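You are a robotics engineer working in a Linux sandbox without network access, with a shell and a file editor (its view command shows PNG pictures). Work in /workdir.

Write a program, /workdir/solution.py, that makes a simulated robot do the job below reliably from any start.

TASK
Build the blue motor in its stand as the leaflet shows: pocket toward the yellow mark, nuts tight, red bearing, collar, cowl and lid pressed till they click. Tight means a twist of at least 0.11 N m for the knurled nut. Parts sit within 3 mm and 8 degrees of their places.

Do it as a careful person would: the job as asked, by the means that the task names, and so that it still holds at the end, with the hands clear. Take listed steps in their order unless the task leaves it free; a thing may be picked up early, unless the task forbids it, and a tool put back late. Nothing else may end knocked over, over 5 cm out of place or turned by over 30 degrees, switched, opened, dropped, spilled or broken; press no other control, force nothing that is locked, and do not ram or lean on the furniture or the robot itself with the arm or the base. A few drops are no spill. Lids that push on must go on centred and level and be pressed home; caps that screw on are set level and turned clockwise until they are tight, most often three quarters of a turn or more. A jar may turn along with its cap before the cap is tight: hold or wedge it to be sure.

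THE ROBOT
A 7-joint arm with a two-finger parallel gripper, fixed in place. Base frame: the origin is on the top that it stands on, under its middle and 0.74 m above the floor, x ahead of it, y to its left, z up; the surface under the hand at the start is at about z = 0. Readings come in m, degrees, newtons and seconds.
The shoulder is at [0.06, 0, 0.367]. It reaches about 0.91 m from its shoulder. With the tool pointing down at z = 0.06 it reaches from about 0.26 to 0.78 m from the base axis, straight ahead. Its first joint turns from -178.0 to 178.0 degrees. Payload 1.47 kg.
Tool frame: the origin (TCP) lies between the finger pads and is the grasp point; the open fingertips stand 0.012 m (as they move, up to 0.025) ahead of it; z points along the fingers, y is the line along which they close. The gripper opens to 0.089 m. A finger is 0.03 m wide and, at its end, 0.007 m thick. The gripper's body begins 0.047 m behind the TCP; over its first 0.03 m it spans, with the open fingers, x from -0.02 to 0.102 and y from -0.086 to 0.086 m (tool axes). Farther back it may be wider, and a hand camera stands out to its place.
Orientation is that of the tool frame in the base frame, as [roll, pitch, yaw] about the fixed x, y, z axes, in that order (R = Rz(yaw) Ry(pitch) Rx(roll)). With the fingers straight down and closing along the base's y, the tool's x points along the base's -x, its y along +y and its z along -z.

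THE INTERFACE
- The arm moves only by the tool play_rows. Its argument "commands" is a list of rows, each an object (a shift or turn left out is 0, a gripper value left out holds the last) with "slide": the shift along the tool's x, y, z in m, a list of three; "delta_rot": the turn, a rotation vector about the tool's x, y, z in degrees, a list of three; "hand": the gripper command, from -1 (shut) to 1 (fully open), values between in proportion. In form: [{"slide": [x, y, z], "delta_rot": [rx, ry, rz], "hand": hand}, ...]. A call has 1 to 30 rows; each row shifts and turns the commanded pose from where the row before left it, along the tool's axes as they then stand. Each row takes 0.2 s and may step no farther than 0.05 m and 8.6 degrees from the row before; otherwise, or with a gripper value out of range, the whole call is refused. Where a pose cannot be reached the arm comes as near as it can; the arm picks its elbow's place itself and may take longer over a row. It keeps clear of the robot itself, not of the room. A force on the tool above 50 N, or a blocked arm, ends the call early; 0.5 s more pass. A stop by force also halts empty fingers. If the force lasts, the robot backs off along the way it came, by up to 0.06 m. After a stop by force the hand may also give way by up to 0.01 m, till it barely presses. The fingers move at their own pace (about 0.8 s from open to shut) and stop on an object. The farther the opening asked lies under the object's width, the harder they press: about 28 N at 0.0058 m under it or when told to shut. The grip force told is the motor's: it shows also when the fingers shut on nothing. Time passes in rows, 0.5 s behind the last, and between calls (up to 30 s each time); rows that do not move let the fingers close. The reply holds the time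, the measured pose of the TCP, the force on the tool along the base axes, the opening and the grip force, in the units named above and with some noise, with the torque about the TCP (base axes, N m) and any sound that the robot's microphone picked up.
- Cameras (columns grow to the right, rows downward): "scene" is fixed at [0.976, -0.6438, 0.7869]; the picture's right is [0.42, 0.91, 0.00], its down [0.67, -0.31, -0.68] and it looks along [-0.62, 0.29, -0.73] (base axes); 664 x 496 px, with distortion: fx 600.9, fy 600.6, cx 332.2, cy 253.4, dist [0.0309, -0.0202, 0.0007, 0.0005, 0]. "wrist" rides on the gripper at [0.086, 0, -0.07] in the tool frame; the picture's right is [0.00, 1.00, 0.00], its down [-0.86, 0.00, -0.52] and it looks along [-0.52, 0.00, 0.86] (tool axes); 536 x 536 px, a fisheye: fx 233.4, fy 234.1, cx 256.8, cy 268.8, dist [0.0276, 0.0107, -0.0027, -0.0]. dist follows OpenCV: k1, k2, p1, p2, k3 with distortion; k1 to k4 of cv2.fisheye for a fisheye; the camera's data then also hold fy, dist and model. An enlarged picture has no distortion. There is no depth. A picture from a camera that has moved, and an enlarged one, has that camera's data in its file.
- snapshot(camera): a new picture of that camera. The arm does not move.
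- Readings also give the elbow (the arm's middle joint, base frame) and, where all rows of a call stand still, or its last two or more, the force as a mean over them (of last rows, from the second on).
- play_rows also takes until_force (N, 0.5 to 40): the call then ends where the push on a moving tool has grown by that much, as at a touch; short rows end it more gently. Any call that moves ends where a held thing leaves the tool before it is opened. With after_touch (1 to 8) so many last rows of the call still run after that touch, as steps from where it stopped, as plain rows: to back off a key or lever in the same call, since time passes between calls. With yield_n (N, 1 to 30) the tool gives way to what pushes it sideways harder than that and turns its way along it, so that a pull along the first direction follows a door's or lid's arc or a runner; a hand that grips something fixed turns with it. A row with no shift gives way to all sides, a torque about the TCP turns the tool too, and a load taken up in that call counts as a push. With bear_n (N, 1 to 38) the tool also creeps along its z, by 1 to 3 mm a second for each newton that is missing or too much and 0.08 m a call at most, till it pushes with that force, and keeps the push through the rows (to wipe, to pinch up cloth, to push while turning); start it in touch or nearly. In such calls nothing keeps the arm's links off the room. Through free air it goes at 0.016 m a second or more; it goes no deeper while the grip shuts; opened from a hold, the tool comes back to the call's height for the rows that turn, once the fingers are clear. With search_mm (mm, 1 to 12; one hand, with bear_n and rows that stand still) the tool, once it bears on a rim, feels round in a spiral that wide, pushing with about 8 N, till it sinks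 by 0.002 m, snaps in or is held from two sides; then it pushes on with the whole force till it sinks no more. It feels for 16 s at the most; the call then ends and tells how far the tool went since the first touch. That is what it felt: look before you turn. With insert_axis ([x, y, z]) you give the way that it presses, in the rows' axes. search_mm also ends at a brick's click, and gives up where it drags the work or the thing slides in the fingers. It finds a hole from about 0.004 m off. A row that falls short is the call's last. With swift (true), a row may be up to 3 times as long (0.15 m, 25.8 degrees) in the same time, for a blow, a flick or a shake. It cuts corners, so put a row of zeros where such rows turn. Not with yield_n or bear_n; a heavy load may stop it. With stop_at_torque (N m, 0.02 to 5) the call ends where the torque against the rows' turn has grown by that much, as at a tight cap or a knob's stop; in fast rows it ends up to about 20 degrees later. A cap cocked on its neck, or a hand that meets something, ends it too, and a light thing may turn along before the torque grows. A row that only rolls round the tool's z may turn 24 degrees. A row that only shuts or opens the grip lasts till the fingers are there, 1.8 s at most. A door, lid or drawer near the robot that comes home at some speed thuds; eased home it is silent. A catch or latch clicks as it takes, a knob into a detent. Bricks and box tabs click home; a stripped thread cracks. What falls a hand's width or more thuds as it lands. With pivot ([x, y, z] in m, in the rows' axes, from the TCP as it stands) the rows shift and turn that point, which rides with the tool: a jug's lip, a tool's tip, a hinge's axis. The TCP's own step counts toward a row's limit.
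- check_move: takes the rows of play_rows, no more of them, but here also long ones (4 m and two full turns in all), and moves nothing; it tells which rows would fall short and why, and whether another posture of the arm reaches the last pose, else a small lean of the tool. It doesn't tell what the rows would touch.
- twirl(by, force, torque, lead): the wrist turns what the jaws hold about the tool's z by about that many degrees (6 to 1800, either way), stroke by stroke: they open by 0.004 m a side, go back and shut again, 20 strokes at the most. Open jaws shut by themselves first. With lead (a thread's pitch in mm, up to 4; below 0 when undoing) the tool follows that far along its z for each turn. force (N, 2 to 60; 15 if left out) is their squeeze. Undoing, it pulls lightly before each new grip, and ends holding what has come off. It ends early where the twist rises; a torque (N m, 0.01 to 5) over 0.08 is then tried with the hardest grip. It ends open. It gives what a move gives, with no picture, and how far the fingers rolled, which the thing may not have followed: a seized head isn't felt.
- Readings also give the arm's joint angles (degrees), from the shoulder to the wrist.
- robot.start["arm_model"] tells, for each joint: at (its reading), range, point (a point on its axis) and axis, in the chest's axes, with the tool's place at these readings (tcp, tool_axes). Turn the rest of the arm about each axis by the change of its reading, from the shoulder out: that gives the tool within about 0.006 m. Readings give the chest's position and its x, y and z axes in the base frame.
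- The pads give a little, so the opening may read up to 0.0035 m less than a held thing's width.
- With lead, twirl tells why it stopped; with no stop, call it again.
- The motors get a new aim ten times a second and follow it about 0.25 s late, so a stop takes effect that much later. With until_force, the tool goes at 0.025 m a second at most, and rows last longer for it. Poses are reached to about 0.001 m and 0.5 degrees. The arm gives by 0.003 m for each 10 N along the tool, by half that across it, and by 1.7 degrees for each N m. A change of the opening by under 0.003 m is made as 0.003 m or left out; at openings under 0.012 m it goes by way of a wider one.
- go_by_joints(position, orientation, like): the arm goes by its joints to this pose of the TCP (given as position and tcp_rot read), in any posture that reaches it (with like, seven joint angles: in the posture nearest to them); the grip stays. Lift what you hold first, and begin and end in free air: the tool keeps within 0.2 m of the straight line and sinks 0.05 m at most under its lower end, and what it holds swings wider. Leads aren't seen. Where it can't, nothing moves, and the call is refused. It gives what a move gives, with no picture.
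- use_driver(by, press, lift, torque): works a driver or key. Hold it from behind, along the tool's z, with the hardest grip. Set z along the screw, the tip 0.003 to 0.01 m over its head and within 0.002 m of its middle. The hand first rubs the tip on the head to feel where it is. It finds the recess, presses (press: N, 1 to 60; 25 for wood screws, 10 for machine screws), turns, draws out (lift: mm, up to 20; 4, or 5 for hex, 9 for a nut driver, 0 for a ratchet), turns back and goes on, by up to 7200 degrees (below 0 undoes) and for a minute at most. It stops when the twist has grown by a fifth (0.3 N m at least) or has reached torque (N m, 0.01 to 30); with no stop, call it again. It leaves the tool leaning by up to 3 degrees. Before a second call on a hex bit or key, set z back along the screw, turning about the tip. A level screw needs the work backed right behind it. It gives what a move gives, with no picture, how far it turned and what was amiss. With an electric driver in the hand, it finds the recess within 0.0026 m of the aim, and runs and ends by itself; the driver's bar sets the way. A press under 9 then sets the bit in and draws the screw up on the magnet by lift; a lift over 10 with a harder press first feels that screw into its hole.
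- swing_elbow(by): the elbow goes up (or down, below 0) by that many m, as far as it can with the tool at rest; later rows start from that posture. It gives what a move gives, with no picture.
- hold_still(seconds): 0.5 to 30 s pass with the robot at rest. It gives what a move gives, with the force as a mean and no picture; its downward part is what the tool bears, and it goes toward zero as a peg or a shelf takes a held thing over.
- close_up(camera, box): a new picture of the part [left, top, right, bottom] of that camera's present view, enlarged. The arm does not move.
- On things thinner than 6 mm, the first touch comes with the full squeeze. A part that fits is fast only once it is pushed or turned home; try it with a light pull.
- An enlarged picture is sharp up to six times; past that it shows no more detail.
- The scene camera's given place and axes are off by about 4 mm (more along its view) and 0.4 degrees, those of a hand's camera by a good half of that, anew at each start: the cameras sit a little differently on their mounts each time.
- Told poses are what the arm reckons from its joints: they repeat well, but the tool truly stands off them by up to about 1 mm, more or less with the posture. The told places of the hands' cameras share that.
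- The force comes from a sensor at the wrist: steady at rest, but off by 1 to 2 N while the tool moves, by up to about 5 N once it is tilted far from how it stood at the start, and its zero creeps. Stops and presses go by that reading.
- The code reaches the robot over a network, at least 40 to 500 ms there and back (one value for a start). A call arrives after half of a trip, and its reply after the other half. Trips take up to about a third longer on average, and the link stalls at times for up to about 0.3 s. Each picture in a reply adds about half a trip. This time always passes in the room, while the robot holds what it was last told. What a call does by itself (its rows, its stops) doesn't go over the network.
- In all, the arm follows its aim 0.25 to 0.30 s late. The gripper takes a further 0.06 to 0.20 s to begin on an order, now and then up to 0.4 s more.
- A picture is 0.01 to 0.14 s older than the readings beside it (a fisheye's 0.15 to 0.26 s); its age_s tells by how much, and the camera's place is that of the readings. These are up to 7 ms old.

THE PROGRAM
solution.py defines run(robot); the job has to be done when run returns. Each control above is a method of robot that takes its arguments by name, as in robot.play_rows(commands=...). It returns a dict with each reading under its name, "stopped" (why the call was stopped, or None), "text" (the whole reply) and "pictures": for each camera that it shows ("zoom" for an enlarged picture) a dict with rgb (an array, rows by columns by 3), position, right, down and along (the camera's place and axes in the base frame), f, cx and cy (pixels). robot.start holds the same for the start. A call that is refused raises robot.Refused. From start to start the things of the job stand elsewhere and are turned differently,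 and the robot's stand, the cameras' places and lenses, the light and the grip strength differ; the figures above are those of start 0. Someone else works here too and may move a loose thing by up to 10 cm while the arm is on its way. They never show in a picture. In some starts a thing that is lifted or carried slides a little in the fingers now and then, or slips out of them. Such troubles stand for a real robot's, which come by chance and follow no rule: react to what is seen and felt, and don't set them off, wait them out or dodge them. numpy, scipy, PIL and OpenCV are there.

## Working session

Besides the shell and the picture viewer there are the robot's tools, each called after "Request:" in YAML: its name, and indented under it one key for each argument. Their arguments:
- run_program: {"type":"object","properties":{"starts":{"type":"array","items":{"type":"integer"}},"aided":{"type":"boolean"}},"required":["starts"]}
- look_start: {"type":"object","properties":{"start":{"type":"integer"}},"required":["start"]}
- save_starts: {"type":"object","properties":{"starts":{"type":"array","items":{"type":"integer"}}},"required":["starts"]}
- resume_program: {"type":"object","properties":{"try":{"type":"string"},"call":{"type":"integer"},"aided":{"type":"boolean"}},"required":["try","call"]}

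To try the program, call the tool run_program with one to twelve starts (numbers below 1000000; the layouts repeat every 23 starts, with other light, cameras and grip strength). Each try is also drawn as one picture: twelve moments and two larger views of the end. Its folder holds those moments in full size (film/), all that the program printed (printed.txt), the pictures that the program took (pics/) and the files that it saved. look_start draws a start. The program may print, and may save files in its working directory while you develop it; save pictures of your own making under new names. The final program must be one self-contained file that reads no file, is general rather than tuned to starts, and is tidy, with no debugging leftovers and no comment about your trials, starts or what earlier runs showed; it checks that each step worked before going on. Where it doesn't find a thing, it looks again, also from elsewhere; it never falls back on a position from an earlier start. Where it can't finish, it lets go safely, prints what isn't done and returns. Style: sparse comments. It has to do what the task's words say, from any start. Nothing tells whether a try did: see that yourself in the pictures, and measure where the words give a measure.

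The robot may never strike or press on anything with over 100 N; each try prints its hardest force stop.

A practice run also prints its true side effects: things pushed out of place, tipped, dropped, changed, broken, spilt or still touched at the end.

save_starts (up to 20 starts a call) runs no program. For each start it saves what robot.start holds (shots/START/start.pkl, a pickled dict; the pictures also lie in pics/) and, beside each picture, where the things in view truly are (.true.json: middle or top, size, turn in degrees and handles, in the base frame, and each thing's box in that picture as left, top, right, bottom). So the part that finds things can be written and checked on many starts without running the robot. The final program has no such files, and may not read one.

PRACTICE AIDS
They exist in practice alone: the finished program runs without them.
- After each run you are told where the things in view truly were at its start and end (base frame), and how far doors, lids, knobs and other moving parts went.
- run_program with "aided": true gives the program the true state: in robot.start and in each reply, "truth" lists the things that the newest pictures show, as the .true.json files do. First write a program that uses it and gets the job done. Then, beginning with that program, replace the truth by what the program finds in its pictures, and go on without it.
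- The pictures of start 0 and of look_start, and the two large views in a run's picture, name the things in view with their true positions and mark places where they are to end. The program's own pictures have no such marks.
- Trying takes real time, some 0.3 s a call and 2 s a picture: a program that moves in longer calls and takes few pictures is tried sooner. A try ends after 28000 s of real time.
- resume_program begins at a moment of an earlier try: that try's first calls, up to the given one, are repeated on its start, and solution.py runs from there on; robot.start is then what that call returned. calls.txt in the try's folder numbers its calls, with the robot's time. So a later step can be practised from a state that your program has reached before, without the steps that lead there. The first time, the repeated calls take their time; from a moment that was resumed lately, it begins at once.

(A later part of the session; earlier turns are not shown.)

```bash
cd /workdir && wc -l src/*.py && cat src/a_head.py src/b_view.py src/c_edges.py src/d_arm.py
```

```text
   56 src/a_head.py
   95 src/b_view.py
   86 src/c_edges.py
  151 src/d_arm.py
  117 src/e_parts.py
   80 src/f_eye.py
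  128 src/g_grasp.py
   98 src/h_find.py
  323 src/i_bench.py
  217 src/j_job.py
 1351 total
"""Builds the capacitor motor of the leaflet in its stand.

Lengths are in metres and angles in degrees, except in the part drawings, which are in millimetres.
"""
import re
from dataclasses import dataclass, field, replace
from functools import cache

import cv2
import numpy as np
from scipy.optimize import least_squares
from scipy.spatial.transform import Rotation

MM = 0.001
UP = np.array([0.0, 0.0, 1.0])


class Trouble(Exception):
    pass


class Blocked(Trouble):
    pass


class Slipped(Trouble):
    pass


def turn(axis, degrees):
    c, s = np.cos(np.radians(degrees)), np.sin(np.radians(degrees))
    i, j = {"x": (1, 2), "y": (2, 0), "z": (0, 1)}[axis]
    m = np.eye(3)
    m[i, i] = m[j, j] = c
    m[i, j], m[j, i] = -s, s
    return m


def wrap(degrees, period=360.0):
    return (degrees + period / 2) % period - period / 2


def toward(degrees):
    return np.array([np.cos(np.radians(degrees)), np.sin(np.radians(degrees)), 0.0])


def bearing(v):
    return float(np.degrees(np.arctan2(v[1], v[0])))


def at_height(p, z):
    return np.array([p[0], p[1], z], float)


def apart(a, b):
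    return float(np.hypot(a[0] - b[0], a[1] - b[1]))
BENCH_GREEN = np.array([101.0, 122.0, 109.0])


def colour_gain(rgb):
    """Gain that gives the green bench top its reference colour."""
    px = cv2.blur(rgb, (3, 3)).reshape(-1, 3).astype(float)
    r, g, b = px.T
    green = px[(g > 1.04 * r) & (g > b) & (g > 40) & (g < 1.9 * r) & (g < 1.6 * b)]
    return BENCH_GREEN / np.median(green, axis=0) if len(green) > 500 else np.ones(3)


class View:
    """A picture with its camera. mount holds the camera's true shift and turn, in its own axes."""

    def __init__(self, picture, gain, mount=np.zeros(6)):
        self.picture = picture
        self.rgb = np.minimum(picture["rgb"] * gain, 255 * gain.min()).astype(np.float32)
        self.set_mount(mount)

    def set_mount(self, mount):
        told = np.array([self.picture[k] for k in ("right", "down", "along")], float).T
        self.origin = self.picture["position"] + told @ mount[:3]
        self.axes = told @ Rotation.from_rotvec(mount[3:]).as_matrix()

    def project(self, points):
        return project(self.picture, (np.asarray(points) - self.origin) @ self.axes)

    def sample(self, uv):
        uv = np.clip(uv, -10, 1e4).astype(np.float32)
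        return cv2.remap(self.rgb, uv[..., 0], uv[..., 1], cv2.INTER_LINEAR)

    def holds(self, uv, border=2):
        h, w = self.rgb.shape[:2]
        return (uv[..., 0] > border) & (uv[..., 0] < w - 1 - border) & (uv[..., 1] > border) & (uv[..., 1] < h - 1 - border)

    def plan(self, grid, z):
        """The picture as seen from straight above, true for things at height z."""
        return self.sample(self.project(grid.points(z)))


def project(lens, q):
    x, y, z = np.moveaxis(q, -1, 0)
    if lens.get("model") == "fisheye":
        r = np.hypot(x, y) + 1e-12
        t = np.arctan2(r, z)
        t = t * np.polyval([*lens["dist"][::-1], 1], t * t)
        x, y = x / r * t, y / r * t
    else:
        x, y = x / np.maximum(z, 1e-3), y / np.maximum(z, 1e-3)
        if lens.get("model") == "radial":
            k1, k2, _, _, k3 = lens["dist"]
            grow = np.polyval([k3, k2, k1, 1], np.minimum(x * x + y * y, 1.0))
            x, y = x * grow, y * grow
    return np.stack([lens["f"] * x + lens["cx"], lens.get("fy", lens["f"]) * y + lens["cy"]], -1)


class Grid:
    """A level raster round a middle, turned by yaw."""

    def __init__(self, middle, half_x, half_y, cell, yaw=0.0):
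        self.cell = cell
        x, y = np.meshgrid(*(np.arange(-round(h / cell), round(h / cell) + 1) * cell for h in (half_x, half_y)))
        self.xy = np.stack([x, y], -1) @ turn("z", yaw)[:2, :2].T + np.asarray(middle)[:2]

    def points(self, z):
        return np.dstack([self.xy, np.full(self.xy.shape[:2], z)])

    def ring_mean(self, image, inner, outer):
        n = int(outer / self.cell + 1)
        r = np.hypot(*np.mgrid[-n:n + 1, -n:n + 1]) * self.cell
        kernel = np.clip((outer - r) / self.cell + 0.5, 0, 1)
        if inner > 0:
            kernel *= np.clip((r - inner) / self.cell + 0.5, 0, 1)
        return cv2.filter2D(image.astype(np.float32), -1, np.float32(kernel / kernel.sum()))

    def peaks(self, score, floor, spacing, count=8):
        score, found = score.copy(), []
        while len(found) < count and score.max() > floor:
            i = np.unravel_index(score.argmax(), score.shape)
            found.append((float(score[i]), self.xy[i].copy()))
            score[np.linalg.norm(self.xy - self.xy[i], axis=-1) < spacing] = -np.inf
        return found


def stitched(views, grid):
    """Views from one place as one picture that looks straight down; later ones cover earlier ones."""
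    points = grid.points(0.0)
    rgb = np.zeros(points.shape, np.float32)
    for view in views:
        uv = view.project(points)
        rgb = np.where(view.holds(uv)[..., None], view.sample(uv), rgb)
    origin = views[0].origin
    right, down = (points[0, 1] - points[0, 0]) / grid.cell, (points[1, 0] - points[0, 0]) / grid.cell
    cx, cy = (origin - points[0, 0]) @ np.array([right, down]).T / grid.cell
    return View(dict(rgb=rgb, position=origin, right=right, down=down, along=-UP, f=origin[2] / grid.cell, cx=cx, cy=cy), np.ones(3))
# How the colour inside an edge differs from that outside; ANY takes each kind of change.
ANY = (0.0, 0.0, 0.0)
LIGHT, DARK = (0.58, 0.58, 0.58), (-0.58, -0.58, -0.58)
RED, GREEN, BLUE = (0.82, -0.41, -0.41), (-0.82, 0.41, -0.41), (-0.71, 0.0, 0.71)
YELLOW, BRASS, WARM = (0.6, 0.45, -0.66), (0.75, 0.6, -0.2), (0.9, 0.3, -0.3)


def less(tone):
    return tuple(-c for c in tone)


def circle(r, z, tone, x=0.0, y=0.0, count=60):
    """Edges are rows of place, outward direction and tone."""
    out = np.array([toward(a) for a in np.linspace(0, 360, count, endpoint=False)])
    return np.hstack([(r * out + [x, y, z]) * MM, out, np.tile(tone, (len(out), 1))])


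def side(x, y0, y1, z, tone, turns=(0, 90, 180, 270)):
    y = np.linspace(y0, y1, int(abs(y1 - y0) / 2) + 2)
    return np.array([[*turn("z", a) @ [x * MM, v * MM, z * MM], *toward(a), *tone] for a in turns for v in y])


def corners(offset):
    return [(offset, offset), (-offset, offset), (-offset, -offset), (offset, -offset)]


def placed(edges, p, axes):
    return np.hstack([edges[:, :3] @ axes.T + p, edges[:, 3:6] @ axes.T, edges[:, 6:]])


def contrast(change, tone):
    signed = (change * tone).sum(-1)
    return np.where(np.any(tone != 0, -1), signed, np.linalg.norm(change, axis=-1))


def edge_strength(view, edges, gap=0.5 * MM):
    inner, outer = (view.project(edges[..., :3] + s * gap * edges[..., 3:6]) for s in (-1, 1))
    change = contrast(view.sample(inner) - view.sample(outer), edges[..., 6:])
    return (np.tanh(change / 30) * view.holds(inner)).mean(-1)


def find_edges(view, edges, reach):
    """For each edge point: the picture's edge next to it, its normal per mm, and whether there is one."""
    p, out = edges[:, :3], edges[:, 3:6]
    uv = view.project(p)
    along = view.project(p + MM * np.cross(UP, out)) - uv
    along /= np.linalg.norm(along, axis=1, keepdims=True)
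    normal = along[:, ::-1] * [1, -1]
    per_mm = ((view.project(p + MM * out) - uv) * normal).sum(1, keepdims=True)
    normal *= np.sign(per_mm)
    per_mm = np.abs(per_mm)
    half = max(2.5, reach / MM * np.median(per_mm))
    s = np.arange(-int(2 * half) - 6, int(2 * half) + 7) / 2
    lines = uv[:, None] + s[:, None] * normal[:, None]
    profile = sum(view.sample(lines + k * along[:, None]) for k in (-2, 0, 2)) / 3
    profile = cv2.GaussianBlur(profile, (7, 1), 1.5)
    change = contrast(profile[:, :-4] - profile[:, 4:], edges[:, None, 6:])
    s = s[2:-2]
    crest = (change[:, 1:-1] >= change[:, :-2]) & (change[:, 1:-1] > change[:, 2:]) & (np.abs(s[1:-1]) <= half)
    merit = crest * np.sqrt(np.maximum(change[:, 1:-1], 0)) * np.exp(-0.5 * (s[1:-1] / half) ** 2)
    i, rows = merit.argmax(1) + 1, np.arange(len(p))
    a, b, c = change[rows, i - 1], change[rows, i], change[rows, i + 1]
    offset = s[i] + 0.25 * (a - c) / np.minimum(a - 2 * b + c, -1e-6)
    good = (merit.max(1) > 0) & (b > 5) & view.holds(uv, half + 3)
    return uv + offset[:, None] * normal, normal / per_mm, good


def fit_edges(scene, start, reaches=(1.5, 0.8, 0.5), prior=None):
    """Moves the numbers that scene() turns into (view, edges) pairs till the edges lie on the pictures'.

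    Gives the numbers and the share of edge points that were found in place.
    """
    x = np.array(start, float)
    for reach in reaches:
        found = [find_edges(view, edges, reach * MM) for view, edges in scene(x)]

        def misses(x):
            return np.concatenate([(((view.project(edges[:, :3]) - uv) * normal).sum(1))[good]
                                   for (view, edges), (uv, normal, good) in zip(scene(x), found)])

        if len(misses(x)) < 8:
            return x, 0.0
        held = (lambda x: (x - start) * prior) if prior is not None else (lambda x: [])
        x = least_squares(lambda x: np.r_[misses(x), held(x)], x, loss="cauchy", f_scale=0.2 * reach,
                          x_scale="jac", max_nfev=15).x
    return x, float((np.abs(misses(x)) < 0.35).sum() / sum(len(good) for _, _, good in found))
SHOULDER = np.array([0.06, 0.0, 0.367])
JAW_SPAN = 0.0888
FLIP = np.diag([1.0, -1.0, -1.0])


def azimuth(p):
    return bearing(np.asarray(p)[:2] - SHOULDER[:2])


def tip_reach(opening):
    """How far the fingertips stand ahead of the TCP: they swing on 55 mm links."""
    return np.sqrt(0.055 ** 2 - (opening / 2 - 0.009) ** 2) - 0.030


@dataclass
class Pose:
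    """The TCP at p, the camera's side toward heading, the fingers tilted toward heading."""
    p: np.ndarray
    heading: float
    tilt: float = 0.0

    @staticmethod
    def of(p, axes):
        return Pose(p, bearing(axes[:, 1]) + 90, np.degrees(np.arctan2(axes[2, 0], -axes[2, 2])))

    @property
    def axes(self):
        return turn("z", self.heading) @ FLIP @ turn("y", self.tilt)

    @property
    def roll(self):
        """About the angle of the last joint."""
        return wrap(self.heading - azimuth(self.p))

    def shifted(self, by):
        return Pose(self.p + by, self.heading, self.tilt)

    def at(self, z):
        return Pose(at_height(self.p, z), self.heading, self.tilt)

    def way_to(self, goal, step=0.04):
        """Poses on the way to goal; long ways bend round the base, and the last joint never passes its end."""
        length = np.linalg.norm(goal.p - self.p)
        swing = azimuth(goal.p) - azimuth(self.p)
        spin = swing + goal.roll - self.roll
        n = int(max(length * 1.1 / step, np.hypot(spin, goal.tilt - self.tilt) / 8)) + 1
        poses = []
        for t in np.arange(1, n + 1) / n:
            p = self.p + t * (goal.p - self.p)
            if abs(swing) > 15:
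                r = (1 - t) * apart(self.p, SHOULDER) + t * apart(goal.p, SHOULDER)
                p = at_height(SHOULDER + r * toward(azimuth(self.p) + t * swing), p[2])
            poses.append(Pose(p, self.heading + t * spin, self.tilt + t * (goal.tilt - self.tilt)))
        return poses


class Arm:
    def __init__(self, robot):
        self.robot = robot
        self.clicks = 0
        self.holding = 0.0
        self.note(robot.start, lost_aim=True)

    def note(self, reply, lost_aim=False):
        self.reply = reply
        self.p = np.array(reply["position"])
        self.axes = Rotation.from_euler("xyz", reply["tcp_rot"], degrees=True).as_matrix()
        self.opening = reply["grip_width"]
        self.clicks += bool(re.search("heard:.*(snap|click)", reply["text"]))
        self.stopped = reply["stopped"] or "out of reach" * ("out of reach" in reply["text"])
        if lost_aim or self.stopped:
            self.aim = (self.p, self.axes)
        if self.holding and ("left the tool" in self.stopped or self.opening < self.holding - 0.004):
            raise Slipped("a part slipped out of the fingers")
        return reply

    @property
    def pose(self):
        return Pose.of(self.p, self.axes)

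    def rows(self, poses, most_turn=8.5):
        (p, axes), rows = self.aim, []
        for pose in poses:
            twist = Rotation.from_matrix(axes.T @ pose.axes).as_rotvec(degrees=True)
            n = int(np.linalg.norm(twist) / most_turn) + 1
            for _ in range(n):
                rows.append({"slide": (axes.T @ (pose.p - p) / n).tolist(), "delta_rot": (twist / n).tolist()})
                axes = axes @ Rotation.from_rotvec(twist / n, degrees=True).as_matrix()
            p, axes = pose.p, pose.axes
        return rows

    def follow(self, poses, **options):
        rows = self.rows(poses)
        self.aim = (poses[-1].p, poses[-1].axes)
        for first in range(0, len(rows), 30):
            self.note(self.robot.play_rows(commands=rows[first:first + 30], **options))
            if self.stopped:
                return False
        return True

    def way(self, goals, step):
        poses = [Pose.of(*self.aim)]
        for goal in goals:
            poses += poses[-1].way_to(goal, step)
        return poses[1:]

    def move(self, *goals, step=0.04, **options):
        return self.follow(self.way(goals, step), **options)

    def can_reach(self, *goals):
        poses = self.way(goals, 0.04)
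        return "would fall short" not in self.robot.check_move(commands=self.rows(poses[::-1 - len(poses) // 30][::-1], 90))

    @property
    def tips(self):
        return self.p + tip_reach(self.opening) * self.axes[:, 2]

    def settle(self):
        """In free air the reading tells where the robot's own aim lies, to within its steps."""
        p, axes = self.aim
        twist = Rotation.from_matrix(axes.T @ self.axes).as_rotvec()
        shift = self.p - p
        self.aim = (p + shift * (1.0 if np.linalg.norm(shift) > 1.2 * MM else 0.3),
                    axes @ Rotation.from_rotvec(twist * (1.0 if np.linalg.norm(twist) > 0.012 else 0.3)).as_matrix())

    def rest(self, seconds=0.5):
        return self.note(self.robot.hold_still(seconds=seconds))

    def elbow_out(self):
        return float(np.cross(toward(azimuth(self.p)), np.array(self.reply["elbow"]) - SHOULDER)[2])

    def raise_elbow(self):
        if abs(self.elbow_out()) > 0.05:
            self.note(self.robot.swing_elbow(by=0.2), lost_aim=True)

    def grip(self, opening):
        return self.note(self.robot.play_rows(commands=[{"hand": float(np.clip(2 * opening / JAW_SPAN - 1, -1, 1))}]))

    def bear(self, force, seconds, **options):
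        """Pushes straight down with that force."""
        rows = [{"slide": [0, 0, 0]}] * round(seconds / 0.2)
        return self.note(self.robot.play_rows(commands=rows, bear_n=force, **options), lost_aim=True)

    def twirl(self, **options):
        return self.note(self.robot.twirl(**options), lost_aim=True)

    def unwind(self):
        """Turns the last joint back to its middle."""
        pose, by = self.pose, self.reply["joint angles"][6]
        n = int(abs(by) / 8) + 1
        return self.follow([Pose(pose.p, pose.heading + by * (k + 1) / n) for k in range(n)])
```

```bash
cd /workdir && cat src/e_parts.py src/f_eye.py
```

```text
def post(radius, top, x=0.0, y=0.0, half=0.0):
    """Solids are rows of x, y, yaw, half sides, corner radius and top."""
    return np.array([x * MM, y * MM, 0, half * MM, half * MM, radius * MM, top * MM])


def placed_solids(solids, p, yaw):
    solids = np.array(solids)
    solids[:, :2] = solids[:, :2] @ turn("z", yaw)[:2, :2].T + p[:2]
    return solids + [0, 0, yaw, 0, 0, 0, p[2]]


@dataclass(eq=False)
class Kind:
    """A part's drawing. It is gripped across width, with the fingertips tips above its foot.

    Where it matters, the hand's heading is the part's turn plus across, give or take whole periods.
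    """
    name: str
    radius: float
    height: float
    width: float
    tips: float
    edges: list
    solids: list = None
    period: float = 0.0
    across: float = 0.0

    def __post_init__(self):
        self.solids = self.solids or [post(self.radius, self.height)]
        self.radius, self.height, self.width, self.tips = np.array([self.radius, self.height, self.width, self.tips]) * MM
        self.edges = np.vstack(self.edges)


ROD = 26.5
POCKET = 49.5
DRIVE = Kind("drive end shield", 45, 79, 80, 58,
             [circle(7.6, 4, DARK), circle(14.7, 12.2, ANY), side(31.85, -20, 20, 9, LIGHT)],
             [post(0, 12, half=32), *(post(5, 79, *c) for c in corners(ROD))], period=90, across=45)
RED_BEARING = Kind("red bearing", 13, 8, 26, 2,
                   [circle(10.63, 8, RED), circle(7.14, 8, less(RED)), circle(5.22, 8, DARK)])
STATOR = Kind("stator", 64, 50, 62, 34,
              [circle(31, 50, BLUE), circle(28.6, 50, DARK), circle(17.2, 38.3, DARK),
               circle(13.1, 31, DARK, y=-POCKET), circle(15.1, 31, ANY, y=-POCKET)],
              [post(31.5, 50), post(15, 31, y=-POCKET)], period=90)
ROTOR = Kind("rotor", 16.5, 128, 8, 88, [circle(15.0, 78.5, LIGHT), circle(1.4, 128, LIGHT, count=12)],
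             [post(16.5, 80), post(5, 128)])
SPACER = Kind("spacer", 7.5, 7, 15, 1.5, [circle(7.25, 6.5, ANY), circle(4.5, 6.5, DARK)])
GREEN_BEARING = Kind("green bearing", 11, 7, 22, 1.5,
                     [circle(8.8, 7, GREEN), circle(6.07, 7, less(GREEN)), circle(4.17, 7, DARK)])
SHIELD = Kind("fan end shield", 45, 17, 64, 3.5,
              [circle(5.13, 17, DARK), side(31.85, -28, 28, 10.7, LIGHT), *(circle(3.6, 10.7, DARK, *c, 30) for c in corners(ROD))],
              [post(0, 11, half=32), post(26, 14), post(13, 17)], period=90)
NUT = Kind("knurled nut", 8, 14, 16, 6, [circle(7.4, 14, BRASS), circle(2.7, 14, DARK)])
FAN = Kind("fan", 22.5, 12.5, 44, 1, [circle(3.2, 12.4, DARK), circle(22.5, 1.7, LIGHT)])
COLLAR = Kind("collar", 7.5, 8, 15, 2, [circle(7.5, 7.5, WARM), circle(3.18, 7.5, DARK)])
COWL = Kind("cowl", 28.5, 36, 57, 20, [*(circle(r, 36.3, LIGHT) for r in (11.6, 16.6, 21.5)),
                                        *(circle(r, 36.3, DARK) for r in (14.3, 19.3, 24.3))])
CAPACITOR = Kind("capacitor", 13, 44, 22, 32, [circle(8, 44.2, LIGHT), circle(11, 41.3, YELLOW)])
LID = Kind("lid", 15, 18, 30, 7, [circle(14, 18, LIGHT)])
KINDS = (DRIVE, RED_BEARING, STATOR, ROTOR, SPACER, GREEN_BEARING, SHIELD, NUT, FAN, COLLAR, COWL, CAPACITOR, LID)
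MOTOR = Kind("motor", 64, 145, 0, 0, [circle(1, 0, ANY)], [post(3, 120, half=32), post(29, 146), post(15, 100, y=-POCKET)])
REST = Kind("rotor rest", 56, 48, 80, 0, [side(29.8, -25, 25, 48, WARM), circle(7.4, 48, DARK)],
            [post(0, 8, half=40), post(0, 49, half=30)], period=90)
STAND = Kind("stand", 93, 49, 0, 0, [circle(12, 40, DARK), side(39.85, -14, 14, 40, WARM), side(65.7, -45, 45, 5.2, BLUE),
                                     *(circle(5, 10, LIGHT, *c, 24) for c in corners(56))],
             [post(0, 6, half=66), post(0, 49, half=40), *(post(6, 11, *c) for c in corners(56))], period=360)
SHAFT_TIP = Kind("shaft", 4, 138, 0, 0, [circle(1.4, 138, LIGHT, count=24)])
PLATE = 0.006
ROBOT_SOLIDS = np.array([[0, 0.047, 0, 0.137, 0.173, 0, 0.1], [*SHOULDER[:2], 0, 0, 0, 0.065, 0.42]])


@dataclass(eq=False)
class Part:
    """A part with the middle of its foot at p."""
    kind: Kind
    p: np.ndarray
    yaw: float = 0.0
    sure: float = 1.0
    doubts: int = 0
    misses: list = field(default_factory=list)

    @property
    def trust(self):
        return self.sure - 0.2 * self.doubts

    @property
    def edges(self):
        return placed(self.kind.edges, self.p, turn("z", self.yaw))

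    @property
    def solids(self):
        return placed_solids(self.kind.solids, self.p, self.yaw)


def best_place(view, part, span, cell, turns=(0,)):
    """The part, shifted and turned to where its edges stand out most."""
    shifts = Grid(part.p, span, span, cell).points(part.p[2]).reshape(-1, 1, 3)
    best = (-np.inf, part)
    for yaw in part.yaw + np.array(turns if part.kind.period else (0,)):
        trial = np.repeat(placed(part.kind.edges[::2], 0, turn("z", yaw))[None], len(shifts), 0)
        trial[..., :3] += shifts
        strength = edge_strength(view, trial, 0.7 * cell)
        if strength.max() > best[0]:
            best = (strength.max(), Part(part.kind, shifts[strength.argmax(), 0], yaw))
    return best[1]


def fit_place(views, part):
    """The part where its drawing lies on the pictures' edges; sure is the share that does."""
    def scene(x):
        grown = np.hstack([edges[:, :3] + x[4] * MM * edges[:, 3:6], edges[:, 3:]])
        return [(view, placed(grown, x[:3] * MM, turn("z", x[3]))) for view in views]

    edges = part.kind.edges
    prior = np.array([0, 0, 0.3 if len(views) > 1 else 100, 0.05 if part.kind.period else 100, 1])
    x, quality = fit_edges(scene, np.r_[part.p / MM, part.yaw, 0], prior=prior)
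    return Part(part.kind, at_height(x * MM, part.p[2]), x[3], quality)
class Eye:
    """The wrist camera."""

    def __init__(self, arm):
        self.arm = arm
        self.lens = arm.robot.start["pictures"]["wrist"]
        self.place = arm.axes.T @ (self.lens["position"] - arm.p)
        self.axes = arm.axes.T @ np.array([self.lens[k] for k in ("right", "down", "along")]).T
        self.gain = colour_gain(self.lens["rgb"])
        self.mount = np.zeros(6)

    def wide(self):
        return View(self.arm.robot.snapshot(camera="wrist")["pictures"]["wrist"], self.gain, self.mount)

    def local(self, points):
        return ((points - self.arm.p) @ self.arm.axes - self.place) @ self.axes

    def enlarged(self, middle, half):
        u, v = np.clip(middle, half, self.lens["rgb"].shape[0] - 1 - half)
        reply = self.arm.robot.close_up(camera="wrist", box=[u - half, v - half, u + half, v + half])
        return View(reply["pictures"]["zoom"], self.gain, self.mount)

    def look(self, edges, spare):
        """An enlarged picture of these edges and what lies within spare of them."""
        q = self.local(edges[:, :3])
        uv = project(self.lens, q)
        half = np.ptp(uv, axis=0).max() / 2 + self.lens["f"] * spare / np.linalg.norm(q, axis=1).mean()
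        return self.enlarged((uv.min(0) + uv.max(0)) / 2, np.clip(half, 45, 130))

    def sweep(self, middle, half_x, half_y, yaw):
        """A sharp picture of this part of the bench, put together from enlargements."""
        uv = project(self.lens, self.local(Grid(middle, half_x, half_y, 0.01, yaw).points(0.01))).reshape(-1, 2)
        low, high = uv.min(0), uv.max(0)
        counts = np.ceil((high - low) / 125).astype(int)
        half = max(45, ((high - low) / counts).max() / 2 + 3)
        tiles = [low + (np.array(k) + 0.5) * (high - low) / counts for k in np.ndindex(*counts)]
        tiles = [tile for tile in tiles if (np.abs(uv - tile) < half).all(1).sum() > 12]
        views = sorted((self.enlarged(tile, half) for tile in tiles), key=lambda view: view.picture["f"])
        return stitched([self.wide(), *views], Grid(middle, half_x + 0.06, half_y + 0.06, 0.5 * MM, yaw))

    def above(self, point, heading, z):
        """The pose that has the camera straight over point."""
        return Pose(at_height(point - self.place[0] * toward(heading), z), heading)


def stand_candidates(view, grid):
    r, g, b = np.moveaxis(view.plan(grid, 0.04) + 1, -1, 0)
    wood = (r > 1.13 * g) & (r < 1.7 * g) & (g > 1.2 * b) & (g < 2.1 * b) & (r > 90)
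    score = grid.ring_mean(wood, 0.015, 0.038) - grid.ring_mean(wood, 0.062, 0.075) - 0.5 * grid.ring_mean(wood, 0, 0.008)
    return grid.peaks(score, 0.2, 0.07, 3)


def mark_yaw(view, middle):
    """The turn of the stand, whose -y side bears the yellow mark, and how much of the mark shows."""
    def yellow(yaw):
        r, g, b = np.moveaxis(view.plan(Grid(middle - 0.055 * toward(yaw + 90), 0.025, 0.008, MM, yaw), 0.004), -1, 0)
        return ((g > 0.8 * r) & (g > 1.7 * b) & (r > 130)).mean()

    share, yaw = max((yellow(yaw), yaw) for yaw in range(-180, 180, 2))
    return yaw, share


def calibrate(views, middle, yaw):
    """The stand's place and turn, and the camera's mount, from views of the stand from several sides."""
    seen = [fit_place([view], best_place(view, Part(STAND, middle, yaw), 12 * MM, MM, (-3, 0, 3))) for view in views]

    def scene(x):
        for view in views:
            view.set_mount(np.r_[x[3:6] * MM, np.radians(x[6:9])])
        edges = Part(STAND, at_height(x * MM, 0), x[2]).edges
        return [(view, edges) for view in views]

    def misses(x):
        return np.concatenate([(view.project(edges[::5, :3]) - uv).ravel() for (view, edges), uv in zip(scene(x), spots)])

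    spots = [view.project(stand.edges[::5, :3]) for view, stand in zip(views, seen)]
    start = np.r_[middle[:2] / MM, yaw, np.zeros(6)]
    rough = least_squares(lambda x: np.r_[misses(x), 10 * x[3:6], 100 * x[6:9]], start, loss="soft_l1", f_scale=3).x
    x, quality = fit_edges(scene, rough, (2.5, 1.5, 0.8, 0.5))
    return at_height(x * MM, 0), x[2], np.r_[x[3:6] * MM, np.radians(x[6:9])], quality
```

```bash
cd /workdir && cat src/g_grasp.py src/h_find.py
```

```text
TRAVEL = 0.19
MAX_ROLL = 125
LEAFLET_SLOPE, LEAFLET_HALF = 1.54, 0.212


@cache
def hand_points(width, opening):
    """Points of the hand in the tool frame, with the room that the fingers sweep as they shut."""
    tip, inner, outer = tip_reach(width) / MM, width / 2 / MM, opening / 2 / MM
    boxes = [(-15.5, 15.5, inner, outer + 7, tip - 12, tip, 3.5), (-15.5, 15.5, inner, outer + 7, tip - 42, tip - 12, 7),
             (-8, 8, outer, outer + 13, tip - 40, tip - 9, 6), (-15, 15, outer, outer + 19, tip - 55, tip - 38, 8),
             (-10, 10, outer, outer + 33, -45, -30, 8), (-10, 10, 0, min(outer + 54, 89), -85, -42, 10),
             (-24, 34, 0, 54, -70, -45, 8), (-39, 39, 0, 54, -140, -70, 18), (-60, -33, 0, 19, -122, -83, 10),
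             (34, 76, 0, 25, -80, -57, 12), (74, 114, 0, 18, -104, -66, 10)]
    half = np.vstack([np.stack(np.meshgrid(*(np.linspace(a, b, int((b - a) / step) + 2) for a, b in zip(box[::2], box[1::2]))),
                               -1).reshape(-1, 3) for *box, step in boxes])
    return np.vstack([half, half * [1, -1, 1]]) * MM


def wrist(pose):
    """The end of the tool's axis and the sixth joint, which sits beside it on the shoulder's side."""
    z = pose.axes[:, 2]
    end = pose.p - 0.247 * z
    out = toward(azimuth(pose.p)) if apart(end, SHOULDER) < 0.4 else end - SHOULDER
    out = out - (out @ z) * z
    return end, end - 0.076 * out / np.linalg.norm(out)


def reachable(pose):
    joint = wrist(pose)[1]
    return abs(pose.roll) <= MAX_ROLL and np.linalg.norm(joint - SHOULDER) < 0.637 and apart(joint, SHOULDER) > 0.14 \
        and (joint - SHOULDER) @ toward(azimuth(pose.p)) > 0.1


def solid_distance(solids, points):
    reach = np.hypot(solids[:, 3], solids[:, 4]) + solids[:, 5] + 0.08
    low, high = solids[:, :2] - reach[:, None], solids[:, :2] + reach[:, None]
    s = solids[((high > points[:, :2].min(0)) & (low < points[:, :2].max(0))).all(1)]
    dx, dy = points[:, None, 0] - s[:, 0], points[:, None, 1] - s[:, 1]
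    cos, sin = np.cos(np.radians(s[:, 2])), np.sin(np.radians(s[:, 2]))
    aside = np.hypot(np.maximum(np.abs(dx * cos + dy * sin) - s[:, 3], 0), np.maximum(np.abs(dy * cos - dx * sin) - s[:, 4], 0))
    return np.hypot(np.maximum(aside - s[:, 5], 0), np.maximum(points[:, None, 2] - s[:, 6], 0)).min(1, initial=0.08)


@dataclass
class Room:
    """What stands on the bench: upright solids, and the leaflet, which rises behind its foot."""
    solids: np.ndarray
    leaflet: np.ndarray
    leaflet_yaw: float

    def plus(self, parts):
        return Room(np.vstack([self.solids, *(part.solids for part in parts)]), self.leaflet, self.leaflet_yaw)

    def distance(self, points):
        x, y, z = ((points - self.leaflet) @ turn("z", self.leaflet_yaw)).T
        leaflet = np.maximum((z - LEAFLET_SLOPE * y) / np.hypot(1, LEAFLET_SLOPE), np.abs(x) - LEAFLET_HALF - 0.005)
        return np.minimum(solid_distance(self.solids, points), leaflet)

    def ground(self, p):
        """The place under p on the bench top or the stand's plate."""
        return at_height(p, PLATE if self.distance(at_height(p, MM)[None])[0] <= 0 else 0.0)

    def clearance(self, pose, width, opening, load=np.zeros((0, 3))):
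        hand = np.vstack([hand_points(width, opening), load]) @ pose.axes.T + pose.p
        if hand[:, 2].min() < 0:
            return 0.0
        end, joint = wrist(pose)
        links = np.vstack([np.linspace(pose.p - 0.16 * pose.axes[:, 2], end, 5), np.linspace(joint, 0.6 * joint + 0.4 * SHOULDER, 8)])
        links = links[links[:, 2] < 0.22]
        return min(self.distance(hand).min(), self.distance(links).min() - 0.055 if len(links) else 1.0)


@dataclass
class Grasp:
    pose: Pose
    width: float
    opening: float
    cost: float


def grasp_pose(p, width, tips, heading, tilt, offset):
    """The pose that has the axis at p cross the pads offset from their middle, 4 mm behind their ends."""
    axes = Pose(p, heading, tilt).axes
    tip = tip_reach(width)
    crossing = axes @ [offset, 0, tip - 4 * MM]
    lowest = min((axes @ [x, 0, tip])[2] for x in (-15.5 * MM, 15.5 * MM))
    return Pose(at_height(p - crossing, p[2] + tips - lowest), heading, tilt)


def grasp_choices(part, plain):
    """Costs and figures of the ways to grip a part. A plain grasp is upright and centred, fit for assembly."""
    kind, az = part.kind, azimuth(part.p)
    if kind.period and (plain or kind is not STATOR):
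        headings = [part.yaw + kind.across + k * kind.period for k in range(int(360 / kind.period))]
    else:
        headings = [az + k for k in range(-120, 121, 10)]
    holds = [(0, kind.width, kind.tips, heading) for heading in headings]
    leans = [(0, 0.0)]
    if not plain:
        low = kind.height < 0.02
        if low and kind is not SHIELD:
            holds = [(cost, kind.width, tips, heading) for cost, tips in ((0, MM), (2, kind.height - 5 * MM)) for heading in headings]
        if kind is SHIELD:
            holds += [(4, 0.026, 0.0135, az + k) for k in range(-120, 121, 10)]
        if low and kind.width < 0.035:
            leans += [(0, offset * MM) for offset in (-12, -9, -5, 5, 9, 12)]
        leans += [(tilt, -np.sign(tilt) * min(abs(tilt) / 2, 11 if low else 5) * MM) for tilt in (-30, -22, -15, -8, 10, 20, 30, 38, 45, 52)]
    return sorted((cost + abs(wrap(heading - az)) / 60 + abs(tilt) / 10 + abs(offset) / 0.004 + (gap < 0.01),
                   width, tips, heading, tilt, offset, min(width + gap, JAW_SPAN))
                  for cost, width, tips, heading in holds for tilt, offset in leans for gap in (0.013, 0.007)
                  if not (tilt and cost == 2))


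def plan_grasp(part, room, plain, suits=lambda heading: True, margin=1.5 * MM):
    """The cheapest grasp, or None. Tight room costs more, and so does a grasp like one that has missed."""
    best = Grasp(None, 0, 0, np.inf)
    for cost, width, tips, heading, tilt, offset, opening in grasp_choices(part, plain):
        if cost > best.cost:
            break
        pose = grasp_pose(part.p, width, tips, heading, tilt, offset)
        if suits(heading) and reachable(pose) and reachable(pose.shifted(0.16 * UP)):
            clearance = room.clearance(pose, width, opening)
            cost += max(0.0, 8 * MM - clearance) / MM
            cost += sum(price for miss, price in part.misses if abs(wrap(miss.heading - heading)) < 15 and abs(miss.tilt - tilt) < 5)
            if clearance >= margin and cost < min(best.cost, 50):
                best = Grasp(pose, width, opening, cost)
    return best if best.pose else None
# What each part looks like from above: colour, height, inner and outer radius (mm), and whether the colour is there.
LOOKS = {
    DRIVE: [("white", 12, 16, 25, 1), ("white", 9, 28, 31, 1), ("white", 4, 0, 6, 0), ("white", 9, 48, 54, 0)],
    RED_BEARING: [("red", 8, 7.8, 10, 1), ("red", 8, 0, 5, 0), ("red", 8, 12.5, 16, 0)],
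    STATOR: [("orange", 44, 20, 24, 1), ("blue", 50, 28.5, 31, 1), ("orange", 44, 0, 12, 0)],
    ROTOR: [("white", 78, 5, 14, 1), ("white", 78, 17, 21, 0), ("bench", 50, 0, 15, 0)],
    SPACER: [("brass", 7, 5, 6.8, 1), ("brass", 7, 0, 2.5, 0), ("brass", 7, 3, 3.8, 0), ("brass", 7, 9, 12, 0)],
    GREEN_BEARING: [("green", 7, 6.8, 8.1, 1), ("green", 7, 0, 4, 0), ("green", 7, 10, 14, 0), ("white", 7, 9.4, 10.4, 1)],
    SHIELD: [("white", 13, 7, 31, 1), ("white", 17, 0, 4, 0), ("white", 17, 5.5, 7, 1), ("white", 11, 48, 54, 0)],
    NUT: [("brass", 14, 4.5, 6.8, 1), ("brass", 14, 3.3, 4.2, 1), ("brass", 14, 0, 2, 0), ("brass", 14, 9, 12, 0)],
    FAN: [("white", 8, 5, 15, 1), ("white", 2, 17, 21, 1), ("white", 12, 0, 2.5, 0), ("white", 2, 26, 30, 0)],
    COLLAR: [("orange", 8, 4.2, 6.8, 1), ("brass", 8, 0, 2, 0), ("orange", 8, 10, 13, 0)],
    COWL: [("blue", 36, 0, 6, 1), ("blue", 36, 24.5, 27, 1), ("blue", 4, 25, 28, 1), ("blue", 20, 42, 48, 0)],
    CAPACITOR: [("brass", 44, 0, 2.5, 1), ("brass", 44, 3, 9.5, 1), ("yellow", 41, 9, 10.5, 1), ("bench", 4, 8, 12, 0),
                ("yellow", 24, 30, 36, 0)],
    LID: [("grey", 18, 0, 12.5, 1), ("grey", 18, 18, 22, 0)],
    REST: [("wood", 48, 10, 28, 1), ("bench", 8, 0, 38, 0), ("wood", 8, 60, 68, 0)],
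}


def ramp(x, low, high):
    return np.clip((x - low) / (high - low), 0, 1)


def colours(rgb):
    """How much each pixel is of each colour. Glare bleaches brass and shifts orange toward yellow."""
    hue, saturation, value = np.moveaxis(cv2.cvtColor(rgb, cv2.COLOR_RGB2HSV), -1, 0)

    def tint(middle, spread):
        return ramp(np.abs(wrap(hue - middle)), spread + 5, spread)

    reddish = ramp(hue + 20 * np.minimum(saturation, 0.65), 53, 50) * tint(30, 16)
    bench = tint(144, 35) * ramp(saturation, 0.06, 0.11) * ramp(saturation, 0.42, 0.34)
    yellow = tint(52, 18) * ramp(value, 130, 160) * (1 - 0.7 * reddish)
    white = ramp(saturation, 0.22, 0.14) * ramp(value, 135, 160) * (1 - bench)
    return {"red": tint(0, 12) * ramp(saturation, 0.15, 0.3),
            "orange": reddish * ramp(saturation, 0.2, 0.3) * ramp(value, 70, 110),
            "brass": np.maximum(yellow, white),
            "yellow": yellow * ramp(saturation, 0.1, 0.2),
            "wood": tint(33, 10) * ramp(saturation, 0.2, 0.3) * ramp(value, 70, 100),
            "green": tint(142, 14) * ramp(saturation, 0.2, 0.3) * ramp(value, 125, 150),
            "blue": tint(214, 12) * ramp(saturation, 0.22, 0.34),
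            "grey": ramp(saturation, 0.12, 0.07) * ramp(value, 175, 155) * ramp(value, 45, 60),
            "white": white, "bench": bench}


def likeness(view, grid, kinds):
    """For each kind, how well its look fits at each cell of the grid."""
    shares = colours(view.rgb)
    pixels = cache(lambda z: np.clip(view.project(grid.points(z * MM)), -9, 1e4).astype(np.float32))
    plan = cache(lambda colour, z: cv2.remap(shares[colour].astype(np.float32), pixels(z), None, cv2.INTER_LINEAR))
    scores = {}
    for kind in kinds:
        scores[kind] = view.holds(pixels(LOOKS[kind][0][1]), 8).astype(np.float32)
        for colour, z, inner, outer, there in LOOKS[kind]:
            share = grid.ring_mean(plan(colour, z), inner * MM, outer * MM)
            scores[kind] *= share if there else 1 - share
    return scores


def sight(view, kind, p):
    """The part of this kind that fits best near p; sure is the quality of the fit."""
    turns = np.arange(0, 360 if kind is STATOR else 90, 3)
    rough = best_place(view, Part(kind, p), 0.003 + 0.1 * (kind.radius + kind.height), 1.5 * MM, turns[::3])
    return fit_place([view], best_place(view, rough, 1.5 * MM, 0.75 * MM, turns - turns[-1] / 2))


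def spot_parts(view, grid, kinds, fixed, built):
    """The parts that stand in this view. A weak match in line with a better one, or with the motor, doesn't count."""
    found = []
    for kind, score in likeness(view, grid, kinds).items():
        for like, xy in grid.peaks(score, 0.12, max(0.012, 0.7 * kind.radius), 10 if kind is NUT else 4):
            if fixed.distance(fixed.ground(xy)[None] + MM * UP)[0] > 0:
                found.append(sight(view, kind, fixed.ground(xy)))
                found[-1].sure *= np.sqrt(like)
    kept = []
    for part in sorted(found, key=lambda part: -part.sure):
        room = fixed.plus(built + kept)
        ray = part.p + LOOKS[part.kind][0][1] * MM * UP - view.origin
        line = view.origin + ray * (part.p[2] + np.arange(1, 150, 2)[:, None] * MM - view.origin[2]) / ray[2]
        foot = part.p + MM * UP + circle(0.3 * part.kind.width / MM, 0, ANY, count=8)[:, :3]
        if part.sure > 0.3 and room.distance(foot).min() > 0 and (part.sure > 0.5 or room.distance(line).min() > 0):
            kept.append(part)
    return kept


def find_leaflet(view, stand, yaw):
    """The middle of the leaflet's foot, its turn, and how much of the foot shows."""
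    def foot(yaw):
        grid = Grid(middle, 0.32, 0.07, 2 * MM, yaw)
        shares = colours(view.plan(grid, 0.0))
        step = np.roll(shares["white"], -1, 0) * np.roll(shares["bench"], 2, 0) * np.roll(shares["bench"], 5, 0)
        score = cv2.blur(np.float32(step), (round(2 * LEAFLET_HALF / grid.cell), 1), borderType=cv2.BORDER_CONSTANT)
        return *grid.peaks(score, -1, 0.1, 1)[0], yaw

    middle = stand + 0.23 * toward(yaw + 90)
    share, xy, yaw = max((foot(a) for a in yaw + np.arange(-14, 14.1, 0.5)), key=lambda fit: fit[0])
    return at_height(xy, 0), yaw, share
```

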